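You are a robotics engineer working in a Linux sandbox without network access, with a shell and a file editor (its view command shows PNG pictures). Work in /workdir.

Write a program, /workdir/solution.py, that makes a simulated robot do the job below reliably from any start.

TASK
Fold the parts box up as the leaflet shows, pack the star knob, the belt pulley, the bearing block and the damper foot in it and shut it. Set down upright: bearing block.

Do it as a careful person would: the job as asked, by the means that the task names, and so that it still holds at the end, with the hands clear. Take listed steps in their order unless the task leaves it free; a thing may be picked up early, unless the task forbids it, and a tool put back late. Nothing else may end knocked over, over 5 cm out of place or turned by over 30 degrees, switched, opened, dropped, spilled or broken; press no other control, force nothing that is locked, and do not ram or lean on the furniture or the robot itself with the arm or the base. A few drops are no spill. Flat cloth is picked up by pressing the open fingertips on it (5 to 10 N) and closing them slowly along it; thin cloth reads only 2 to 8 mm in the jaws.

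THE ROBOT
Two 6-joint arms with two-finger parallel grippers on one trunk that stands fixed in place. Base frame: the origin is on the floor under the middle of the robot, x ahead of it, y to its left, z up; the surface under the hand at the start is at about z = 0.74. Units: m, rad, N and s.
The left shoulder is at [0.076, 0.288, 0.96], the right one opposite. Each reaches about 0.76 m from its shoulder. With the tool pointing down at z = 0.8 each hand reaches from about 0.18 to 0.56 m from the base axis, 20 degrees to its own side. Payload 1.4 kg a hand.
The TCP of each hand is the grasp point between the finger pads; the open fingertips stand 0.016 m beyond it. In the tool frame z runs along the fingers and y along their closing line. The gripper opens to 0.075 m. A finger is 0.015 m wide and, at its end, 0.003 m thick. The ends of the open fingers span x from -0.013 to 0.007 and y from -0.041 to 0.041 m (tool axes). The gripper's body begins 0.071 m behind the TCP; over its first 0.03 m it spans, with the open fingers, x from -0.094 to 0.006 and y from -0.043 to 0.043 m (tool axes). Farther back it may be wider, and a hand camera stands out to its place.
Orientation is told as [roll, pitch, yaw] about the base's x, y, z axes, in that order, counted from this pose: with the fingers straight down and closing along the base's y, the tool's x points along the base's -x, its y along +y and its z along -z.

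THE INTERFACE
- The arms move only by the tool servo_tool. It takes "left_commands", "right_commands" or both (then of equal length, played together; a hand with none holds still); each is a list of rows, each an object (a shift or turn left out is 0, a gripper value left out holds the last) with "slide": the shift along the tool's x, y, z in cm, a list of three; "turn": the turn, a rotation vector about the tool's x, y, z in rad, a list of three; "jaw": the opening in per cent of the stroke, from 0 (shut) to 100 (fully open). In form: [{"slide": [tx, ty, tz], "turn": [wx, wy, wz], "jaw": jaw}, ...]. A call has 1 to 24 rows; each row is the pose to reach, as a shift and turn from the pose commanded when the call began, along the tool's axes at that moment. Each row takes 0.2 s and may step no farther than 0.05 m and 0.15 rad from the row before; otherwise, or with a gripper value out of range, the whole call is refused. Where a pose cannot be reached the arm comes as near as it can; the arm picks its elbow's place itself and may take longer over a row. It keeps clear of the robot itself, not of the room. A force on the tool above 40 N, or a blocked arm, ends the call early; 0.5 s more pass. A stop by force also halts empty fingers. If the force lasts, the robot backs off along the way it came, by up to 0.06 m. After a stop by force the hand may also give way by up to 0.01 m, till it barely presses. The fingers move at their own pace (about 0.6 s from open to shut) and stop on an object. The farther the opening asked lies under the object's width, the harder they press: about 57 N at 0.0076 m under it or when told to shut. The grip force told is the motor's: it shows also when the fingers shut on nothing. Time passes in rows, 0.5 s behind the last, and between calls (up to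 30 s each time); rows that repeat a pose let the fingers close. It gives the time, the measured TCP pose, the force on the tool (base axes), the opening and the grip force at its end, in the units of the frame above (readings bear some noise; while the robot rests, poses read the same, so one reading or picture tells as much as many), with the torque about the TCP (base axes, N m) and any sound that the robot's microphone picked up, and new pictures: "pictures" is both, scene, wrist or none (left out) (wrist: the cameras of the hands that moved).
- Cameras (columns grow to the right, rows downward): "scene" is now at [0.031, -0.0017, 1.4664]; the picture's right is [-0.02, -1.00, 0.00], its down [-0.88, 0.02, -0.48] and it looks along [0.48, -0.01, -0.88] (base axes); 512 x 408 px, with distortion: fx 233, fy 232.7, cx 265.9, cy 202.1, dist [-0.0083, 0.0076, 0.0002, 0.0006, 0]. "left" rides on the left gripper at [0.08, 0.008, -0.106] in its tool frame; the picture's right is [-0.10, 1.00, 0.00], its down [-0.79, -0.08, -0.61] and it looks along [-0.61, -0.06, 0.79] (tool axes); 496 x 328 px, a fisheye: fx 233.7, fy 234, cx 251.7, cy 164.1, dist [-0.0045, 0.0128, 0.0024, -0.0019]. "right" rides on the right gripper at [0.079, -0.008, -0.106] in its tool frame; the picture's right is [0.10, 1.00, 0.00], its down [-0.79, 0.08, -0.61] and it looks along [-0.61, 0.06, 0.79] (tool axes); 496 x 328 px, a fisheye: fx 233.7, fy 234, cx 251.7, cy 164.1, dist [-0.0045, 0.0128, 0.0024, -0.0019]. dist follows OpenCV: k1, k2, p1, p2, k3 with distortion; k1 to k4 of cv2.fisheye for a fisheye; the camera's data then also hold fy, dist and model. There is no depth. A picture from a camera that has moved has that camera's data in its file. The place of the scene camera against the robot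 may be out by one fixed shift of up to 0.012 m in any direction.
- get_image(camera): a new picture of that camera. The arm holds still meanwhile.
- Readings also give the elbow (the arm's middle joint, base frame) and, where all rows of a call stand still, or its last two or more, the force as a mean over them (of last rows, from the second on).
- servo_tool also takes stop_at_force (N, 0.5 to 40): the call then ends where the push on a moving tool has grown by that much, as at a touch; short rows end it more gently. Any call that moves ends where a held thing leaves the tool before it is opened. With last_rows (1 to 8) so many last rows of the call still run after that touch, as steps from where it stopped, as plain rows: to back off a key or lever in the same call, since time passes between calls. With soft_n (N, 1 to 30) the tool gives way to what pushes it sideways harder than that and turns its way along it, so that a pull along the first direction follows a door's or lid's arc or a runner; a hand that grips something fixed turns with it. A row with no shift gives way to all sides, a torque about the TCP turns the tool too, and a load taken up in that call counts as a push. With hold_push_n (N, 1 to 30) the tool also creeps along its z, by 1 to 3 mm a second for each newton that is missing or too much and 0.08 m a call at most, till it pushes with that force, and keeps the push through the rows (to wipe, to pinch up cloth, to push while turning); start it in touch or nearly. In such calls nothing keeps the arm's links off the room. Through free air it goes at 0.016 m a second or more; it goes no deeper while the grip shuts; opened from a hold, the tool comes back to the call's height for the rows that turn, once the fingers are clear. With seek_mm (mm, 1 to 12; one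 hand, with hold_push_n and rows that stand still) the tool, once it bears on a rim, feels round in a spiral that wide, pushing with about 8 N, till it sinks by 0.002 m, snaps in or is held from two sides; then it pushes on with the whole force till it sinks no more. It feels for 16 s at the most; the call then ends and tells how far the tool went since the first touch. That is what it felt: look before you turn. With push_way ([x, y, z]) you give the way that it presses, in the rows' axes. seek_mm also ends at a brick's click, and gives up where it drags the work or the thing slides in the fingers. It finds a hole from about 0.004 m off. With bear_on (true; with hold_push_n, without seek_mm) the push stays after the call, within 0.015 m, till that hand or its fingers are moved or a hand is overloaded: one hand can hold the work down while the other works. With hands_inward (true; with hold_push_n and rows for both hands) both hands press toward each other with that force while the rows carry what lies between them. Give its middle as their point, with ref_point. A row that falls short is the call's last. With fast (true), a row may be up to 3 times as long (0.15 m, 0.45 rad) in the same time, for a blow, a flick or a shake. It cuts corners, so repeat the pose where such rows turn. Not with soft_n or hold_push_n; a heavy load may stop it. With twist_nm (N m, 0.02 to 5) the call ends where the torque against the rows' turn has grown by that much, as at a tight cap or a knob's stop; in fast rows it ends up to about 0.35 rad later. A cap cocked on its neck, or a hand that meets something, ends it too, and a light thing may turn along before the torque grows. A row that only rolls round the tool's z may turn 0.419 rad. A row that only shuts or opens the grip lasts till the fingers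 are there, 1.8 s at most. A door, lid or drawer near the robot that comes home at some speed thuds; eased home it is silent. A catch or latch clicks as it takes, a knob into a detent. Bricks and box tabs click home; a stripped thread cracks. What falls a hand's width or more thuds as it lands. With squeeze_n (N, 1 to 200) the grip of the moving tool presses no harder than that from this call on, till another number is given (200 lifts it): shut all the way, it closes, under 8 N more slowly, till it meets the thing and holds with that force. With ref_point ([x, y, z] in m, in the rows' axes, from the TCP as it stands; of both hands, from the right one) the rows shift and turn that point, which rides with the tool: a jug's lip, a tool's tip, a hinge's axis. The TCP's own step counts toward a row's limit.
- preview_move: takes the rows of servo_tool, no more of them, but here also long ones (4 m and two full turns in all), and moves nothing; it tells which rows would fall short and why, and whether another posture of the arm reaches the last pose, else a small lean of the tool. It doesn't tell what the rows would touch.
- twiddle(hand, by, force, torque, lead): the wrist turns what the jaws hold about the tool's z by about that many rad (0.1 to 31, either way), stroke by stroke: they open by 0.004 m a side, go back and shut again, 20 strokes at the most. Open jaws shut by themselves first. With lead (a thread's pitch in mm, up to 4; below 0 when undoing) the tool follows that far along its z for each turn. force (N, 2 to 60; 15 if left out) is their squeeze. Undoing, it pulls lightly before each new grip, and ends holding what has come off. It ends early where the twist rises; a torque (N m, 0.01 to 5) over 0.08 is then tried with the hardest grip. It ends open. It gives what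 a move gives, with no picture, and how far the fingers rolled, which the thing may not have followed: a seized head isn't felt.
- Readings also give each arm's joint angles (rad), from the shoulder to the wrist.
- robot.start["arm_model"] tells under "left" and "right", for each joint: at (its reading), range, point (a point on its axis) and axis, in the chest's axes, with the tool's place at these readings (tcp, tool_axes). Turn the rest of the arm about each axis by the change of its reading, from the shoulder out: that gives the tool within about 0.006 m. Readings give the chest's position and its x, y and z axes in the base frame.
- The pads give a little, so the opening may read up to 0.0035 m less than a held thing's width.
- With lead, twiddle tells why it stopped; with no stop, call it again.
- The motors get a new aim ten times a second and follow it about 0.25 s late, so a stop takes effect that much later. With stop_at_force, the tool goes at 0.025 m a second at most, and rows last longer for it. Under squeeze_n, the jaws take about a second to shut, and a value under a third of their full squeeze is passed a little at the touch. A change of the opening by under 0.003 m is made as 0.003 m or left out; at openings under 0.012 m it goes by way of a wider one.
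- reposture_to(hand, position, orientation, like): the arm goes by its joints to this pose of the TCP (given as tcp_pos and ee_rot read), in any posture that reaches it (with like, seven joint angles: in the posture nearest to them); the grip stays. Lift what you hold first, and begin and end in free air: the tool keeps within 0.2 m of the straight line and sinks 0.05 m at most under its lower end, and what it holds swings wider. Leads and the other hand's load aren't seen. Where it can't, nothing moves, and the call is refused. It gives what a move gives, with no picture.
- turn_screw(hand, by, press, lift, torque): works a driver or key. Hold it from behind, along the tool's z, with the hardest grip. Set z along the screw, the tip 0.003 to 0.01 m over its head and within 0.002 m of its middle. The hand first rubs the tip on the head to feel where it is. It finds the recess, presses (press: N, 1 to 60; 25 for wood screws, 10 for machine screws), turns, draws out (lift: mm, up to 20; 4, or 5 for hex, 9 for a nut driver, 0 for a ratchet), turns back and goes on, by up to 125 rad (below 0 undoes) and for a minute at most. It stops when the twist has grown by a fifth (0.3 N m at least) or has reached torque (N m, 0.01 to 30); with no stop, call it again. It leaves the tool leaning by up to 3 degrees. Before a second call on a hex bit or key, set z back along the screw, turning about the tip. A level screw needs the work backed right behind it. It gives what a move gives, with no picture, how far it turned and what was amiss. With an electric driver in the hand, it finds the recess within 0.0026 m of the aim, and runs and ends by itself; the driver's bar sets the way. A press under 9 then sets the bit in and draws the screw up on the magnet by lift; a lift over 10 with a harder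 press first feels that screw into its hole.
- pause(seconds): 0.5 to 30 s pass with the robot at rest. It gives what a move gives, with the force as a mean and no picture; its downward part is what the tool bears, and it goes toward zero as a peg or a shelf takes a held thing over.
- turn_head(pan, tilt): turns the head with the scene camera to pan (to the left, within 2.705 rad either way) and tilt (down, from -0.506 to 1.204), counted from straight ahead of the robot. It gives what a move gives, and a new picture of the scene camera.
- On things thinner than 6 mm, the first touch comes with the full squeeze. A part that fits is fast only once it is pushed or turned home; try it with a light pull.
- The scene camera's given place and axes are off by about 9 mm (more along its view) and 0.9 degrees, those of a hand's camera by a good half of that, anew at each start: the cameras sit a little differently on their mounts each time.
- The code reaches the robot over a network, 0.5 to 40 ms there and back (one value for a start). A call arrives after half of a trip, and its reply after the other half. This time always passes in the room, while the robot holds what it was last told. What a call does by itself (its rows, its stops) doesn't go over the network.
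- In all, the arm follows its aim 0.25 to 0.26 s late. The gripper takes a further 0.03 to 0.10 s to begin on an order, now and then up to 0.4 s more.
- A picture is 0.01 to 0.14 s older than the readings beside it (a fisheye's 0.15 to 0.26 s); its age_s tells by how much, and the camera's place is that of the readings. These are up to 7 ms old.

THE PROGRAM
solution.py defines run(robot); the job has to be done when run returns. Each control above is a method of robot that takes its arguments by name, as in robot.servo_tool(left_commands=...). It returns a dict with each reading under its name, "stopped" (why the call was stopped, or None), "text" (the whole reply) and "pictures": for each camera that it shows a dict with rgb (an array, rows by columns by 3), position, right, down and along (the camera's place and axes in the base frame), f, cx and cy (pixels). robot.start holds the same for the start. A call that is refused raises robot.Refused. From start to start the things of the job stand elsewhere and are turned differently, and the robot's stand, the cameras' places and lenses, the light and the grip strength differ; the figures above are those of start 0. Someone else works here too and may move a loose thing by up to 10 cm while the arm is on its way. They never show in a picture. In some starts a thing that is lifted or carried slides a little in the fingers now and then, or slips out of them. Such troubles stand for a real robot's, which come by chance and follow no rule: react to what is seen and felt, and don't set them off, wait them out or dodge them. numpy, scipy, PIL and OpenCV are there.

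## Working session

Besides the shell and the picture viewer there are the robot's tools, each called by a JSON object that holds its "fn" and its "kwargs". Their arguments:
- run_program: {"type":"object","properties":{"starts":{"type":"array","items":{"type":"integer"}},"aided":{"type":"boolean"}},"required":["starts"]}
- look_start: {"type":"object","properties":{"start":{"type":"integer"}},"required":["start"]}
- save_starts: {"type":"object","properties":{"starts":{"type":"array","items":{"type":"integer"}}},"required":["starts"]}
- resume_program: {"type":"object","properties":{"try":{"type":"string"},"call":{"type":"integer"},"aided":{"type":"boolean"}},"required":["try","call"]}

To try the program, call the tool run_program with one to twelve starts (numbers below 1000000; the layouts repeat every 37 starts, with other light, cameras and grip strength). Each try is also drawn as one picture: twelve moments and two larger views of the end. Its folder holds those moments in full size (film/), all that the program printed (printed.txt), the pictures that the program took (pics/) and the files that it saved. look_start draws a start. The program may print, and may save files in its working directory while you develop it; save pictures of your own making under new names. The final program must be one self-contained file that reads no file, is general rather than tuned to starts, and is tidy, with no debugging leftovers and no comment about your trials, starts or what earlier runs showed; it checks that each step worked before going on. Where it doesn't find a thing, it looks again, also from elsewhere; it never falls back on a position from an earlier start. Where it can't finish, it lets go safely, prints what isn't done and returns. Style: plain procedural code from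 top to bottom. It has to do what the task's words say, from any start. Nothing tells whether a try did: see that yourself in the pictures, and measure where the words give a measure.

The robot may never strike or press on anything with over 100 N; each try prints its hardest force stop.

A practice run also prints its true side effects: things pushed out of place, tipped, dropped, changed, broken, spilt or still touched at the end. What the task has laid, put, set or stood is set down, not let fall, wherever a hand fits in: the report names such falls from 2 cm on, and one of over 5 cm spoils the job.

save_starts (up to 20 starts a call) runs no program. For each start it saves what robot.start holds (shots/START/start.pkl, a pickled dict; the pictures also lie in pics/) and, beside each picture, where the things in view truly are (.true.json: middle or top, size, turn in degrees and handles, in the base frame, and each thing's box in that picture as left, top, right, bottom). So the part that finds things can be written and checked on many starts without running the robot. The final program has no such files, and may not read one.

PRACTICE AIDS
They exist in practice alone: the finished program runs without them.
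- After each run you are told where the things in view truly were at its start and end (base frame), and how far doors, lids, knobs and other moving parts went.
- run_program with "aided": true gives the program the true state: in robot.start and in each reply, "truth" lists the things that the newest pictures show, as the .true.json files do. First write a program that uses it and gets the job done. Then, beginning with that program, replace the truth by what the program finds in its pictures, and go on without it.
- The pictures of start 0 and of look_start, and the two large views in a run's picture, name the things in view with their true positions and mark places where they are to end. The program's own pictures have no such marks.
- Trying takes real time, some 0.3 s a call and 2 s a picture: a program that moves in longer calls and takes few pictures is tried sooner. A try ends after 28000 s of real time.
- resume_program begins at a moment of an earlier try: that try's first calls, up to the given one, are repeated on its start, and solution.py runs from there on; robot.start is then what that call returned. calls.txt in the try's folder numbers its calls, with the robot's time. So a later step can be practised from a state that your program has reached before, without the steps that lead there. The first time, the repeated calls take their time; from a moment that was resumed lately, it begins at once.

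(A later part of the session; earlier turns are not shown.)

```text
truly, at the end (base frame, m): parts box inside top [0.382, 0.077, 0.743], turned -87.0 degrees; blue t-shirt middle [0.388, -0.399, 0.777], its own corners (two of the hem, then the upper outer ends) [[0.364, -0.428, 0.745], [0.375, -0.369, 0.745], [0.358, -0.31, 0.745], [0.434, -0.445, 0.745]], the middle of its top edge [0.402, -0.372, 0.804], 19% lying open; folded blue t-shirt middle [0.355, 0.545, 0.771], turned -89.0 degrees; shirt basket middle [0.38, -0.39, 0.77], turned -90.0 degrees; folded blue t-shirt middle [0.365, 0.549, 0.75], turned -91.0 degrees; parts box left side middle [0.376, 0.164, 0.763], turned to 89.8 degrees (shut 90.0, open 0.0); parts box left lid wing middle [0.379, 0.16, 0.765], turned to 87.5 degrees (shut 90.0, open 0.0); order tray middle [0.352, -0.135, 0.747], turned -96.0 degrees; box leaflet middle [0.633, 0.464, 0.873], turned -88.0 degrees; parts box wall top middle [0.311, 0.074, 0.785], turned to 88.9 degrees (shut 90.0, open 0.0)
truly, parts that move: parts box right side turns from 90 (shut) to 0 (open) degrees: 0 at the start, 0 to 146.7 on the way, 90.1 at the end; parts box right front ear turns from 90 (shut) to 0 (open) degrees: -0 at the start, -28.4 to 147.5 on the way, 89.5 at the end; parts box front wall turns from 90 (shut) to 0 (open) degrees: -0 at the start, -0 to 90.7 on the way, 89.3 at the end; parts box wall top turns from 90 (shut) to 0 (open) degrees: -0 at the start, -0 to 97.5 on the way, 88.9 at the end; parts box inner wall turns from 90 (shut) to 0 (open) degrees: -0 at the start, -0 to 108.4 on the way, 90.2 at the end; parts box right back ear turns from 90 (shut) to 0 (open) degrees: 0 at the start, -28.4 to 150.7 on the way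, 89.7 at the end; parts box back wall turns from 90 (shut) to 0 (open) degrees: -0 at the start, -0.8 to 90.6 on the way, 90.2 at the end; parts box left side turns from 90 (shut) to 0 (open) degrees: 0 at the start, 0 to 147.3 on the way, 89.8 at the end
miss r 2; drag [-21  11  -2]; drag [-6  6  2]; err [ 4.5 -6.9 -1.2] edge 198 taken -54
69:; 80:RS13; 91:LS12; 101:LS86 LBE-14 LFE-14; 111:RS86 RBE-13 RFE-13; 122:RS78 RFE87; 133:LS78 LFE83; 148:RS86 LS87 FW20; 166:LFE90 FW89 IW88 WT91; 181:LBE89; 196:RBE88; 243:LS92 BW36 LID7 LW63 RW61 FL64 d[-8 -1 -1]; 268:bel r-20 [5 0] ; 293:sta l36 [ 2 -4] ; 317:bea r12 [1 0] ; 341:dam r0 [ 2 -2] ; 345:; 357:; 389:BW90 LID93 LW88 RW88 FL88; The box is folded, packed and shut.

start 137: the program ran to its end; ended at 1095 s after 498 calls; force stops 0; side effects: none; picture: runs/130_start137/film.png
truly, at the start (base frame, m): parts box middle [0.417, 0.265, 0.741], turned -94.0 degrees; star knob middle [0.544, 0.052, 0.756], turned 179.0 degrees; parts box inside top [0.419, 0.265, 0.743], turned -94.0 degrees; belt pulley middle [0.472, 0.053, 0.755], turned 179.0 degrees; bearing block middle [0.542, -0.046, 0.758], turned -91.0 degrees; damper foot middle [0.47, -0.045, 0.756], turned 179.0 degrees; parts box front wall middle [0.324, 0.272, 0.741], turned to -0.0 degrees (shut 90.0, open 0.0); parts box wall top middle [0.3, 0.273, 0.741], turned to -0.0 degrees (shut 90.0, open 0.0); parts box inner wall middle [0.275, 0.275, 0.741], turned to -0.0 degrees (shut 90.0, open 0.0); parts box right front ear middle [0.314, 0.164, 0.741], turned to -0.0 degrees (shut 90.0, open 0.0); parts box right side middle [0.41, 0.157, 0.741], turned to 0.0 degrees (shut 90.0, open 0.0); parts box left front ear middle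 [0.33, 0.379, 0.741], turned to -0.0 degrees (shut 90.0, open 0.0); parts box left side middle [0.425, 0.373, 0.741], turned to 0.0 degrees (shut 90.0, open 0.0); parts box back wall middle [0.51, 0.258, 0.741], turned to -0.0 degrees (shut 90.0, open 0.0); parts box right back ear middle [0.502, 0.151, 0.741], turned to 0.0 degrees (shut 90.0, open 0.0); order tray middle [0.507, 0.003, 0.747], turned 179.0 degrees
truly, at the end (base frame, m): parts box inside top [0.384, 0.213, 0.743], turned -86.0 degrees; parts box left side middle [0.376, 0.299, 0.763], turned to 90.0 degrees (shut 90.0, open 0.0); parts box left lid wing middle [0.378, 0.295, 0.766], turned to 87.5 degrees (shut 90.0, open 0.0); parts box wall top middle [0.314, 0.207, 0.785], turned to 88.8 degrees (shut 90.0, open 0.0); parts box front wall middle [0.311, 0.207, 0.763], turned to 89.3 degrees (shut 90.0, open 0.0); parts box lid flap middle [0.321, 0.208, 0.763], turned to 88.8 degrees (shut 90.0, open 0.0); parts box lid middle [0.387, 0.213, 0.782], turned to 91.5 degrees (shut 90.0, open 0.0); folded blue t-shirt middle [0.455, 0.695, 0.771], turned -89.0 degrees; blue t-shirt middle [0.488, -0.249, 0.777], its own corners (two of the hem, then the upper outer ends) [[0.464, -0.278, 0.745], [0.475, -0.219, 0.745], [0.458, -0.16, 0.745], [0.534, -0.295, 0.745]], the middle of its top edge [0.502, -0.222, 0.804], 19% lying open; folded blue t-shirt middle [0.465, 0.7, 0.75], turned -91.0 degrees; parts box back wall middle [0.454, 0.218, 0.763], turned to 90.5 degrees (shut 90.0, open 0.0); shirt basket middle [0.48, -0.24, 0.77], turned -90.0 degrees; parts box right lid wing middle [0.391, 0.13, 0.766], turned to 87.5 degrees (shut 90.0, open 0.0); parts box right side middle [0.389, 0.126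, 0.763], turned to 90.0 degrees (shut 90.0, open 0.0)
truly, parts that move: parts box front wall turns from 90 (shut) to 0 (open) degrees: -0 at the start, -0 to 91.1 on the way, 89.3 at the end; parts box wall top turns from 90 (shut) to 0 (open) degrees: -0 at the start, -0 to 98 on the way, 88.8 at the end; parts box inner wall turns from 90 (shut) to 0 (open) degrees: -0 at the start, -0 to 103.5 on the way, 90.2 at the end; parts box right front ear turns from 90 (shut) to 0 (open) degrees: -0 at the start, -23.9 to 147.7 on the way, 89.5 at the end; parts box right side turns from 90 (shut) to 0 (open) degrees: 0 at the start, 0 to 144.6 on the way, 90 at the end; parts box left front ear turns from 90 (shut) to 0 (open) degrees: -0 at the start, -28.4 to 139.5 on the way, 89.5 at the end; parts box left side turns from 90 (shut) to 0 (open) degrees: 0 at the start, 0 to 146.7 on the way, 90 at the end; parts box back wall turns from 90 (shut) to 0 (open) degrees: -0 at the start, -0.9 to 90.6 on the way, 90.5 at the end
drag [ 2 -1  1]; miss r 6; miss r 7; err [ 0.7 -1.5 -0.3] edge 269 taken 105
58:; 69:RS13; 80:LS12; 90:LS86 LBE-12 LFE-12; 100:RS85 RBE-9 RFE-9; 111:RS76 RFE86; 122:LS78 LFE82; 137:RS85 LS86 FW20; 158:LFE90 FW89 IW88 WT91; 173:RS90 LBE87; 188:RBE86(93); 235:LS92 BW40 LW59 RW62 FL69; 260:dam l20 [-4 -5] ; 283:sta l28 [-2 -2] ; 306:bea l36 [-3 -1] ; packing: the belt pulley is not seen in the box
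337:; packing: the belt pulley was not seen clearly
363:; packing: the belt pulley was not seen clearly
389:; packing: the belt pulley was not seen clearly
415:; 449:bel l28 [1 1] ; 453:; 465:; 497:BW90 LID92 LW88 RW88 FL89; The box is folded, packed and shut.

start 138: the program ran to its end; ended at 908 s after 396 calls; force stops 0; side effects: none; picture: runs/130_start138/film.png
truly, at the start (base frame, m): parts box middle [0.356, 0.091, 0.741], turned -85.0 degrees; star knob middle [0.448, -0.259, 0.756], turned 90.0 degrees; parts box inside top [0.357, 0.091, 0.743], turned -85.0 degrees; belt pulley middle [0.448, -0.187, 0.755], turned 90.0 degrees; bearing block middle [0.35, -0.259, 0.758], turned 180.0 degrees; damper foot middle [0.35, -0.187, 0.756], turned 90.0 degrees; parts box right front ear middle [0.271, -0.025, 0.741], turned to -0.0 degrees (shut 90.0, open 0.0); parts box front wall middle [0.263, 0.083, 0.741], turned to -0.0 degrees (shut 90.0, open 0.0); parts box wall top middle [0.238, 0.08, 0.741], turned to -0.0 degrees (shut 90.0, open 0.0); parts box inner wall middle [0.214, 0.078, 0.741], turned to -0.0 degrees (shut 90.0, open 0.0); parts box right side middle [0.366, -0.016, 0.741], turned to 0.0 degrees (shut 90.0, open 0.0); parts box left front ear middle [0.251, 0.19, 0.741], turned to -0.0 degrees (shut 90.0, open 0.0); parts box right back ear middle [0.458, -0.008, 0.741], turned to 0.0 degrees (shut 90.0, open 0.0); parts box left side middle [0.346, 0.199, 0.741], turned to 0.0 degrees (shut 90.0, open 0.0); parts box back wall middle [0.448, 0.1, 0.741], turned to -0.0 degrees (shut 90.0, open 0.0); order tray middle [0.398, -0.223, 0.747], turned 90.0 degrees
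truly, at the end (base frame, m): parts box inside top [0.391, 0.085, 0.743], turned -86.0 degrees; blue t-shirt middle [0.438, -0.449, 0.777], its own corners (two of the hem, then the upper outer ends) [[0.414, -0.478, 0.745], [0.425, -0.419, 0.745], [0.408, -0.36, 0.745], [0.484, -0.495, 0.745]], the middle of its top edge [0.452, -0.422, 0.804], 19% lying open; folded blue t-shirt middle [0.405, 0.495, 0.771], turned -89.0 degrees; shirt basket middle [0.43, -0.44, 0.77], turned -90.0 degrees; folded blue t-shirt middle [0.415, 0.5, 0.75], turned -91.0 degrees; order tray middle [0.402, -0.225, 0.747], turned 90.0 degrees; parts box left side middle [0.383, 0.171, 0.763], turned to 90.5 degrees (shut 90.0, open 0.0); parts box left lid wing middle [0.387, 0.168, 0.765], turned to 87.6 degrees (shut 90.0, open 0.0); parts box wall top middle [0.321, 0.08, 0.785], turned to 89.2 degrees (shut 90.0, open 0.0)
truly, parts that move: parts box right front ear turns from 90 (shut) to 0 (open) degrees: -0 at the start, -29.5 to 151.3 on the way, 89.5 at the end; parts box front wall turns from 90 (shut) to 0 (open) degrees: -0 at the start, -0 to 90.7 on the way, 89.3 at the end; parts box wall top turns from 90 (shut) to 0 (open) degrees: -0 at the start, -0 to 97.8 on the way, 89.2 at the end; parts box inner wall turns from 90 (shut) to 0 (open) degrees: -0 at the start, -0 to 104.9 on the way, 89.9 at the end; parts box right side turns from 90 (shut) to 0 (open) degrees: 0 at the start, 0 to 146.9 on the way, 89.7 at the end; parts box left front ear turns from 90 (shut) to 0 (open) degrees: -0 at the start, -27 to 146.1 on the way, 89.6 at the end; parts box right back ear turns from 90 (shut) to 0 (open) degrees: 0 at the start, -29.4 to 149.1 on the way, 89.5 at the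 end; parts box left side turns from 90 (shut) to 0 (open) degrees: 0 at the start, 0 to 145.7 on the way, 90.5 at the end
miss l 0; drag [-11   4   3]; drag [-3  7  2]; err [ -3.3 -11.3  -2.1] edge 204 taken -150
70:; 81:RS13; 92:LS12; 102:LS86 LBE-12 LFE-12; 112:RS86(81) RBE-13 RFE-13; 123:RS77 RFE89; 134:LS76 LFE86; 149:RS86 LS86 FW20; 170:FW89 IW88 WT91; 185:LBE86; 200:RBE88 LS91; 247:BW35 LID5 LW60 RW62 FL61; 273:bel r-20 [ 2 -1] ; 300:dam r36 [  6 -14] ; 324:sta r12 [3 1] ; 347:bea r20 [3 0] ; 351:; 363:; 395:BW90 LID93 LW88 RW88 FL87; The box is folded, packed and shut.

start 139: the program ran to its end; ended at 895 s after 387 calls; force stops 0; side effects: none; picture: runs/130_start139/film.png
truly, at the start (base frame, m): parts box middle [0.473, 0.194, 0.741], turned -80.0 degrees; star knob middle [0.389, -0.015, 0.756], turned -85.0 degrees; parts box inside top [0.475, 0.194, 0.743], turned -80.0 degrees; belt pulley middle [0.395, -0.087, 0.755], turned -85.0 degrees; bearing block middle [0.487, -0.007, 0.758], turned 5.0 degrees; damper foot middle [0.493, -0.079, 0.756], turned -85.0 degrees; parts box inner wall middle [0.333, 0.169, 0.741], turned to -0.0 degrees (shut 90.0, open 0.0); parts box wall top middle [0.357, 0.173, 0.741], turned to -0.0 degrees (shut 90.0, open 0.0); parts box front wall middle [0.381, 0.178, 0.741], turned to -0.0 degrees (shut 90.0, open 0.0); parts box left front ear middle [0.36, 0.284, 0.741], turned to -0.0 degrees (shut 90.0, open 0.0); order tray middle [0.442, -0.047, 0.747], turned -85.0 degrees; parts box left side middle [0.454, 0.3, 0.741], turned to 0.0 degrees (shut 90.0, open 0.0); parts box right front ear middle [0.398, 0.071, 0.741], turned to -0.0 degrees (shut 90.0, open 0.0); parts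 box right side middle [0.492, 0.087, 0.741], turned to 0.0 degrees (shut 90.0, open 0.0); parts box back wall middle [0.565, 0.21, 0.741], turned to -0.0 degrees (shut 90.0, open 0.0); parts box left back ear middle [0.545, 0.316, 0.741], turned to 0.0 degrees (shut 90.0, open 0.0)
truly, at the end (base frame, m): parts box inside top [0.39, 0.139, 0.743], turned -89.0 degrees; parts box left side middle [0.386, 0.225, 0.763], turned to 90.0 degrees (shut 90.0, open 0.0); parts box left lid wing middle [0.389, 0.222, 0.765], turned to 87.5 degrees (shut 90.0, open 0.0); folded blue t-shirt middle [0.505, 0.645, 0.771], turned -89.0 degrees; parts box wall top middle [0.319, 0.137, 0.785], turned to 89.3 degrees (shut 90.0, open 0.0); parts box front wall middle [0.316, 0.137, 0.763], turned to 89.3 degrees (shut 90.0, open 0.0); folded blue t-shirt middle [0.515, 0.649, 0.75], turned -91.0 degrees; parts box lid middle [0.393, 0.139, 0.782], turned to 92.2 degrees (shut 90.0, open 0.0); blue t-shirt middle [0.538, -0.299, 0.777], its own corners (two of the hem, then the upper outer ends) [[0.514, -0.328, 0.745], [0.525, -0.269, 0.745], [0.508, -0.21, 0.745], [0.584, -0.345, 0.745]], the middle of its top edge [0.552, -0.272, 0.804], 19% lying open; shirt basket middle [0.53, -0.29, 0.77], turned -90.0 degrees; parts box back wall middle [0.459, 0.141, 0.763], turned to 90.3 degrees (shut 90.0, open 0.0)
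truly, parts that move: parts box inner wall turns from 90 (shut) to 0 (open) degrees: -0 at the start, -0 to 104.2 on the way, 89.7 at the end; parts box wall top turns from 90 (shut) to 0 (open) degrees: -0 at the start, -0 to 97.7 on the way, 89.3 at the end; parts box front wall turns from 90 (shut) to 0 (open) degrees: -0 at the start, -0 to 90.7 on the way, 89.3 at the end; parts box left front ear turns from 90 (shut) to 0 (open) degrees: -0 at the start, -30 to 145.1 on the way, 89.5 at the end; parts box left side turns from 90 (shut) to 0 (open) degrees: 0 at the start, 0 to 147.1 on the way, 90 at the end; parts box right front ear turns from 90 (shut) to 0 (open) degrees: -0 at the start, -28.4 to 148.2 on the way, 89.5 at the end; parts box right side turns from 90 (shut) to 0 (open) degrees: 0 at the start, 0 to 146.7 on the way, 89.9 at the end; parts box back wall turns from 90 (shut) to 0 (open) degrees: -0 at the start, -1.1 to 90.6 on the way, 90.3 at the end
drag [ 7 -6  0]; drag [ 7 -9  2]; miss r 7; err [-5.1  5.1  0.9] edge 302 taken 36
66:; 77:RS13; 88:LS12; 98:LS86 LBE-13 LFE-13; 108:RS86 RBE-12 RFE-12; 119:RS78 RFE87; 130:LS79 LFE85; 145:RS86 LS87 FW18; 166:FW89 IW88 WT91; 181:LBE87; 196:RBE87; 243:LS92 BW37 LW60 RW62 FL67; 268:dam r20 [-2 -2] ; 292:bea l28 [-1 -1] ; 315:sta l0 [-3 -1] ; 338:bel l36 [-5 -7] ; 342:LFE90; 354:; 386:BW90 LID92 LW88 RW88 FL88 s0.40; The box is folded, packed and shut.

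start 140: the program ran to its end; ended at 851 s after 373 calls; force stops 0; side effects: none; picture: runs/130_start140/film.png
truly, at the start (base frame, m): parts box middle [0.39, 0.199, 0.741], turned -111.0 degrees; star knob middle [0.289, 0.002, 0.756], turned -99.0 degrees; parts box inside top [0.391, 0.199, 0.743], turned -111.0 degrees; belt pulley middle [0.278, -0.069, 0.755], turned -99.0 degrees; bearing block middle [0.386, -0.013, 0.758], turned -9.0 degrees; damper foot middle [0.375, -0.084, 0.756], turned -99.0 degrees; parts box front wall middle [0.303, 0.233, 0.741], turned to -0.0 degrees (shut 90.0, open 0.0); parts box wall top middle [0.279, 0.241, 0.741], turned to -0.0 degrees (shut 90.0, open 0.0); parts box inner wall middle [0.257, 0.25, 0.741], turned to 0.0 degrees (shut 90.0, open 0.0); parts box left front ear middle [0.339, 0.334, 0.741], turned to -0.0 degrees (shut 90.0, open 0.0); parts box right front ear middle [0.262, 0.132, 0.741], turned to -0.0 degrees (shut 90.0, open 0.0); parts box left side middle [0.428, 0.3, 0.741], turned to 0.0 degrees (shut 90.0, open 0.0); blue t-shirt middle [0.338, -0.299, 0.777], its own corners (two of the hem, then the upper outer ends) [[0.314, -0.328, 0.745], [0.325, -0.269, 0.745], [0.308, -0.21, 0.745], [0.384, -0.345, 0.745]], the middle of its top edge [0.352, -0.272, 0.804], 19% lying open; parts box right side middle [0.351, 0.098, 0.741], turned to 0.0 degrees (shut 90.0, open 0.0); parts box back wall middle [0.477, 0.166, 0.741], turned to -0.0 degrees (shut 90.0, open 0.0); shirt basket middle [0.33, -0.29, 0.77], turned -90.0 degrees
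truly, at the end (base frame, m): parts box inside top [0.39, 0.149, 0.743], turned -87.0 degrees; folded blue t-shirt middle [0.305, 0.645, 0.771], turned -89.0 degrees; blue t-shirt middle [0.338, -0.299, 0.777], its own corners (two of the hem, then the upper outer ends) [[0.314, -0.328, 0.745], [0.325, -0.269, 0.745], [0.308, -0.21, 0.745], [0.384, -0.345, 0.745]], the middle of its top edge [0.352, -0.272, 0.804], 19% lying open; folded blue t-shirt middle [0.315, 0.649, 0.75], turned -91.0 degrees; shirt basket middle [0.33, -0.29, 0.77], turned -90.0 degrees; parts box left side middle [0.383, 0.236, 0.763], turned to 89.8 degrees (shut 90.0, open 0.0); parts box left lid wing middle [0.386, 0.232, 0.767], turned to 87.5 degrees (shut 90.0, open 0.0); parts box wall top middle [0.32, 0.145, 0.785], turned to 89.7 degrees (shut 90.0, open 0.0); parts box front wall middle [0.317, 0.145, 0.763], turned to 89.3 degrees (shut 90.0, open 0.0); parts box lid flap middle [0.327, 0.146, 0.764], turned to 89.6 degrees (shut 90.0, open 0.0); parts box lid middle [0.393, 0.149, 0.783], turned to 90.7 degrees (shut 90.0, open 0.0); parts box back wall middle [0.46, 0.153, 0.763], turned to 90.5 degrees (shut 90.0, open 0.0); box leaflet middle [0.646, 0.54, 0.873], turned -96.0 degrees
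truly, parts that move: parts box front wall turns from 90 (shut) to 0 (open) degrees: -0 at the start, -0 to 90.9 on the way, 89.3 at the end; parts box wall top turns from 90 (shut) to 0 (open) degrees: -0 at the start, -0 to 97.8 on the way, 89.7 at the end; parts box inner wall turns from 90 (shut) to 0 (open) degrees: 0 at the start, 0 to 103.8 on the way, 89.4 at the end; parts box left front ear turns from 90 (shut) to 0 (open) degrees: -0 at the start, -27.9 to 142.9 on the way, 89.5 at the end; parts box right front ear turns from 90 (shut) to 0 (open) degrees: -0 at the start, -23.2 to 148.9 on the way, 89.5 at the end; parts box left side turns from 90 (shut) to 0 (open) degrees: 0 at the start, 0 to 146.5 on the way, 89.8 at the end; parts box right side turns from 90 (shut) to 0 (open) degrees: 0 at the start, 0 to 144.3 on the way, 90 at the end; parts box back wall turns from 90 (shut) to 0 (open) degrees: -0 at the start, -0.9 to 90.6 on the way, 90.5 at the end
drag [-1 -7 -1]; miss r 7; err [-8.   4.5  0.6] edge 180 taken 48
59:; 70:RS13; 81:LS12; 91:LS86 LBE-12 LFE-12; 101:RS85 RBE-9(-15) RFE-9(-15); 112:RS77(72) RFE88; 123:LS77 LFE84; 138:RS85 LS86 FW21; 159:LFE90 FW89 IW88 WT91; 174:RS90 LBE90; 189:RBE86; 236:LS92 BW39 LW58 RW61 FL62; 261:dam l36 [-4 -9] ; 284:bel l0 [-4 -3] ; 304:bea l36 [-2 -9] ; 324:sta l12 [-4 -4] ; 328:; 340:; 372:RBE92 BW90 LID91 LW88 RW88 FL90(99); The box is folded, packed and shut.
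```

```bash
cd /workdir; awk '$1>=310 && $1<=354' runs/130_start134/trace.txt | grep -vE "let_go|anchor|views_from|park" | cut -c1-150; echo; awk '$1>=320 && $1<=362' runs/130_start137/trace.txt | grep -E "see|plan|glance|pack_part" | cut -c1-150
```

```text
310 pass_lid:13 R[246,17,81] e1,-1,-1 F1,0,1 g62     
311 settle<hand_picture:2 R[246,17,81] e0,-1,-2 F0,0,-1 g62     
312 snap<hand_picture:3 R[246,17,81] e0,-1,-2 F0,0,0 g62     
312 see star knob 1.00 [3.4 0.3] 
313 take_part:18 R[250,21,35] e0,-1,-0 F-1,-1,1 g62     
314 settle<hand_picture:2 R[250,21,35] e0,0,-1 F1,-2,1 g62     
315 snap<hand_picture:3 R[250,21,35] e0,0,-1 F0,-3,0 g62     
315 see star knob 1.00 [ 3.5 -1.3] 
316 take_part:23 R[250,21,12] e0,0,-0 F0,-1,2 g54     
317 jaws<take_part:24 R[250,21,12] e0,0,-0 F0,0,2 g40     
317 plan star knob [ 38.   3. 345.  12.  15.  12.] [('star knob', 'right', 12)]
318 pack_part:6 R[250,21,71] e0,1,-1 F1,0,-2 g28    STOP stopped in row 4 (right hand): the held thing left the tool; the comma 
330 survey_parts:14     
330 see star knob 0.15 [-2.6 -5.5] 
331 survey_parts:14     
331 see star knob 0.22 [ 0.1 -2.3] 
332 pass_lid:13 R[245,-9,162] e-1,-1,-1 F0,-3,-1 g75     
333 settle<hand_picture:2 R[245,-9,162] e0,2,0 F-1,-3,-0 g75     
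334 snap<hand_picture:3 R[245,-9,162] e0,2,0 F0,-3,0 g75     
334 see star knob 1.00 [  2.8 -10.9] 
335 pass_lid:13 R[272,15,81] e2,1,1 F0,1,2 g62     
336 settle<hand_picture:2 R[272,15,81] e0,0,0 F0,0,0 g62     
337 snap<hand_picture:3 R[272,15,81] e0,0,0 F0,0,-0 g62     
337 see star knob 1.00 [ 3.5 -8. ] 
338 take_part:18 R[269,16,35] e-1,1,0 F0,0,1 g62     
339 settle<hand_picture:2 R[269,16,35] e0,0,-1 F0,-1,1 g62     
340 snap<hand_picture:3 R[269,16,35] e0,-1,-1 F0,-1,1 g62     
340 see star knob 1.00 [ 3.3 -9.2] 
341 take_part:23 R[269,16,12] e-1,-1,-1 F0,0,1 g53     
342 jaws<take_part:24 R[269,16,12] e-1,-1,-1 F1,0,2 g44     
342 plan star knob [ 38.   3. 105.   0.  15.   0.] [('star knob', 'right', 0)]
343 pack_part:6 R[269,16,71] e-2,1,-0 F0,1,-2 g44     
344 pass_lid:13 R[41,-26,71] e-2,-1,-0 F1,-2,-0 g44     
345 settle<pack_part:10 R[41,-26,71] e1,-2,-2 F-1,1,-1 g44     
346 snap<glance:2 R[41,-26,71] e1,-2,-2 F-1,1,-1 g44     
346 glance 0.48 [-0.7  0.4 -0. ]
347 pack_part:15 R[41,-26,22] e0,-1,-1 F2,-4,-0 g44     
348 settle<pack_part:16 R[41,-26,22] e0,0,-2 F0,0,-1 g44     
349 pack_part:17 R[41,-26,10] e-1,0,-0 F0,0,1 g44     
350 jaws<pack_part:22 R[41,-26,10] e-1,0,-0 F0,-1,1 g54     
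351 pack_part:23 R[41,-26,81] e-1,0,0 F1,-1,-2 g54     
352 jaws<pack_part:24 R[41,-26,81] e-1,0,1 F0,0,-1 g75     
353 settle<hand_picture:2 R[41,-26,81] e0,0,0 F-1,3,1 g75     
354 snap<hand_picture:3 R[41,-26,81] e0,0,0 F-2,2,-0 g75     
354 see star knob 1.00 [-7.2  0.3] 

320 settle<pack_part:10 L[-41,29,71] e1,1,1 F-1,-1,1 g43  box d-2,-1,0   
321 snap<glance:2 L[-41,29,71] e1,1,1 F-1,0,1 g43  box d-2,-1,0   
321 glance 0.59 [-0.5  0.1 -0.4]
322 pack_part:15 L[-41,29,22] e2,-1,-2 F1,-1,2 g43  box d-2,-1,0   
323 settle<pack_part:16 L[-41,29,22] e0,1,-1 F0,0,-2 g43  box d-2,-1,0   
324 pack_part:17 L[-41,29,11] e0,0,-1 F0,0,1 g43  box d-2,-1,0   
325 jaws<pack_part:22 L[-41,29,11] e0,0,-1 F-1,1,2 g53  box d-2,-1,0   
326 pack_part:23 L[-41,29,81] e1,1,2 F1,1,-2 g53  box d-2,-1,0   
327 jaws<pack_part:24 L[-41,29,81] e1,2,2 F0,0,-1 g75  box d-2,-1,0   
329 see belt pulley 0.69 [ 84.1 -90.6] 
339 see belt pulley 0.51 [-6.7  0.6] 
342 see belt pulley 0.42 [16.9 12.2] 
345 see belt pulley 0.98 [ 2.8 -1. ] 
349 see belt pulley 0.67 [ 78.2 -90.2] 
352 see belt pulley 0.57 [13.6  8.9] 
355 see belt pulley 0.99 [ 3.  -0.9] 
355 plan belt pulley [  0.   0. 345.  36.  30.  36.] [('belt pulley', 'left', 36)]
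```

```bash
cd /workdir && awk '$1>=274 && $1<=300' runs/130_start138/trace.txt | cut -c1-150; awk '$1>=415' runs/130_start137/trace.txt | grep -E "see belt|plan" | cut -c1-150
```

```text
274 pass_lid:13 R[256,-59,81] e0,1,1 F0,0,1 g61  box d2,-1,-0   
275 settle<hand_picture:2 R[256,-59,81] e1,-1,-1 F-3,2,-0 g61  box d2,-1,-0   
276 snap<hand_picture:3 R[256,-59,81] e2,-2,-2 F-1,2,-0 g61  box d2,-1,-0   
276 see damper foot 0.96 [-6.  -2.2] 
277 travel<park:3 R[500,-243,204] e2,1,-3 F-2,-1,-1 g61  box d2,-1,-0   
278 pass_lid:13 L[263,-65,81] e-1,-2,3 F0,0,2 g61  box d2,-1,-0   
279 settle<hand_picture:2 L[263,-65,81] e-1,-1,-1 F-2,-1,1 g61  box d2,-1,-0   
280 snap<hand_picture:3 L[263,-65,81] e-1,-1,-1 F-2,-1,-0 g61  box d2,-1,-0   
280 see damper foot 0.88 [-2.1 -9.5] 
281 pass_lid:13 L[271,-64,81] e2,2,-1 F-2,-1,1 g61  box d2,-1,-0   
282 settle<hand_picture:2 L[271,-64,81] e-1,0,-5 F5,1,-1 g61  box d2,-1,-0   
283 snap<hand_picture:3 L[271,-64,81] e-1,-1,-5 F4,2,-0 g61  box d2,-1,-0   
283 see damper foot 0.86 [ -6.5 -13.4] 
284 take_part:18 L[274,-69,35] e0,-1,-0 F-2,0,1 g61  box d2,-1,-0   
285 settle<hand_picture:2 L[274,-69,35] e0,-1,-2 F2,1,0 g61  box d2,-1,-0   
286 snap<hand_picture:3 L[274,-69,35] e0,-1,-2 F2,1,0 g61  box d2,-1,-0   
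286 see damper foot 0.77 [ -5.9 -19.6] 
287 take_part:23 L[274,-69,12] e3,0,3 F-1,-1,4 g53  box d2,-1,-0   
288 jaws<take_part:24 L[274,-69,12] e5,-1,3 F1,0,4 g40  box d2,-1,-0   
288 plan damper foot [ 36.   0. 315.  36.  30.  36.] [('damper foot', 'left', 36)]
289 pack_part:6 L[274,-69,71] e2,-2,-1 F1,1,-2 g40  box d2,-1,-0   
290 pass_lid:13 L[-42,29,71] e-2,-1,0 F2,1,-1 g40  box d2,-1,-0   
291 settle<pack_part:10 L[-42,29,71] e0,1,0 F-2,-1,1 g40  box d2,-1,-0   
292 snap<glance:2 L[-42,29,71] e0,1,1 F-1,-2,-0 g40  box d2,-1,-0   
292 glance 0.53 [-0.6 -0.7  0.3]
293 pack_part:15 L[-42,29,22] e-1,3,1 F-1,0,7 g40  box d2,-1,-0   
294 settle<pack_part:16 L[-42,29,22] e-1,3,2 F2,0,4 g40  box d2,-1,-0   
295 pack_part:17 L[-42,29,11] e-1,2,3 F0,-3,11 g40  box d2,-1,-0   
296 jaws<pack_part:22 L[-42,29,11] e-1,0,-2 F-2,-1,1 g50  box d2,-1,-0   
297 pack_part:23 L[-42,29,81] e1,2,-0 F1,1,-1 g50  box d2,-1,-0   
298 jaws<pack_part:24 L[-42,29,81] e2,1,-0 F-1,0,-1 g75  box d2,-1,-0   
299 settle<hand_picture:2 L[-42,29,81] e1,0,0 F1,2,-1 g75  box d2,-1,-0   
300 snap<hand_picture:3 L[-42,29,81] e1,0,1 F2,1,-1 g75  box d2,-1,-0   
300 see damper foot 0.56 [13.4  6.7] 
417 see belt pulley 0.59 [ 9.2 12.1] 
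420 see belt pulley 0.81 [ 4.  -5.4] 
423 see belt pulley 0.66 [ 83.9 -89.2] 
426 see belt pulley 0.72 [11.7 11.2] 
429 see belt pulley 0.91 [ 2.9 -2.9] 
432 see belt pulley 0.93 [ 2.7 -0.2] 
435 see belt pulley 0.93 [2.1 0.1] 
437 plan belt pulley [ 18.   0. 285.  28.  30.  28.] [('belt pulley', 'left', 20)]
449 see belt pulley 0.70 [5.4 4.3] 
```

```bash
cd /workdir && ls && wc -l src/* && cat tools/final.sh tools/b.sh
```

```text
__pycache__
exp
old
pics
runs
shots
solution.py
src
start0
tools
v
   248 src/10_motion.py
   246 src/20_vision.py
    98 src/30_calib.py
   113 src/40_survey.py
   156 src/50_hands.py
   187 src/54_see.py
    53 src/55_look.py
   164 src/57_blank.py
   351 src/60_fold.py
   320 src/70_pack.py
   125 src/80_shut.py
   102 src/85_run.py
    24 src/90_dev.py
  2187 total
#!/bin/bash
cd /workdir; cat $(ls src/*.py | grep -v 90_dev) > solution.py; python -m py_compile solution.py; wc solution.py
#!/bin/bash
cd /workdir; f=""; for x in "$@"; do f="$f exp/$x.py"; done; cat src/*.py $f > solution.py; python -m py_compile solution.py
```

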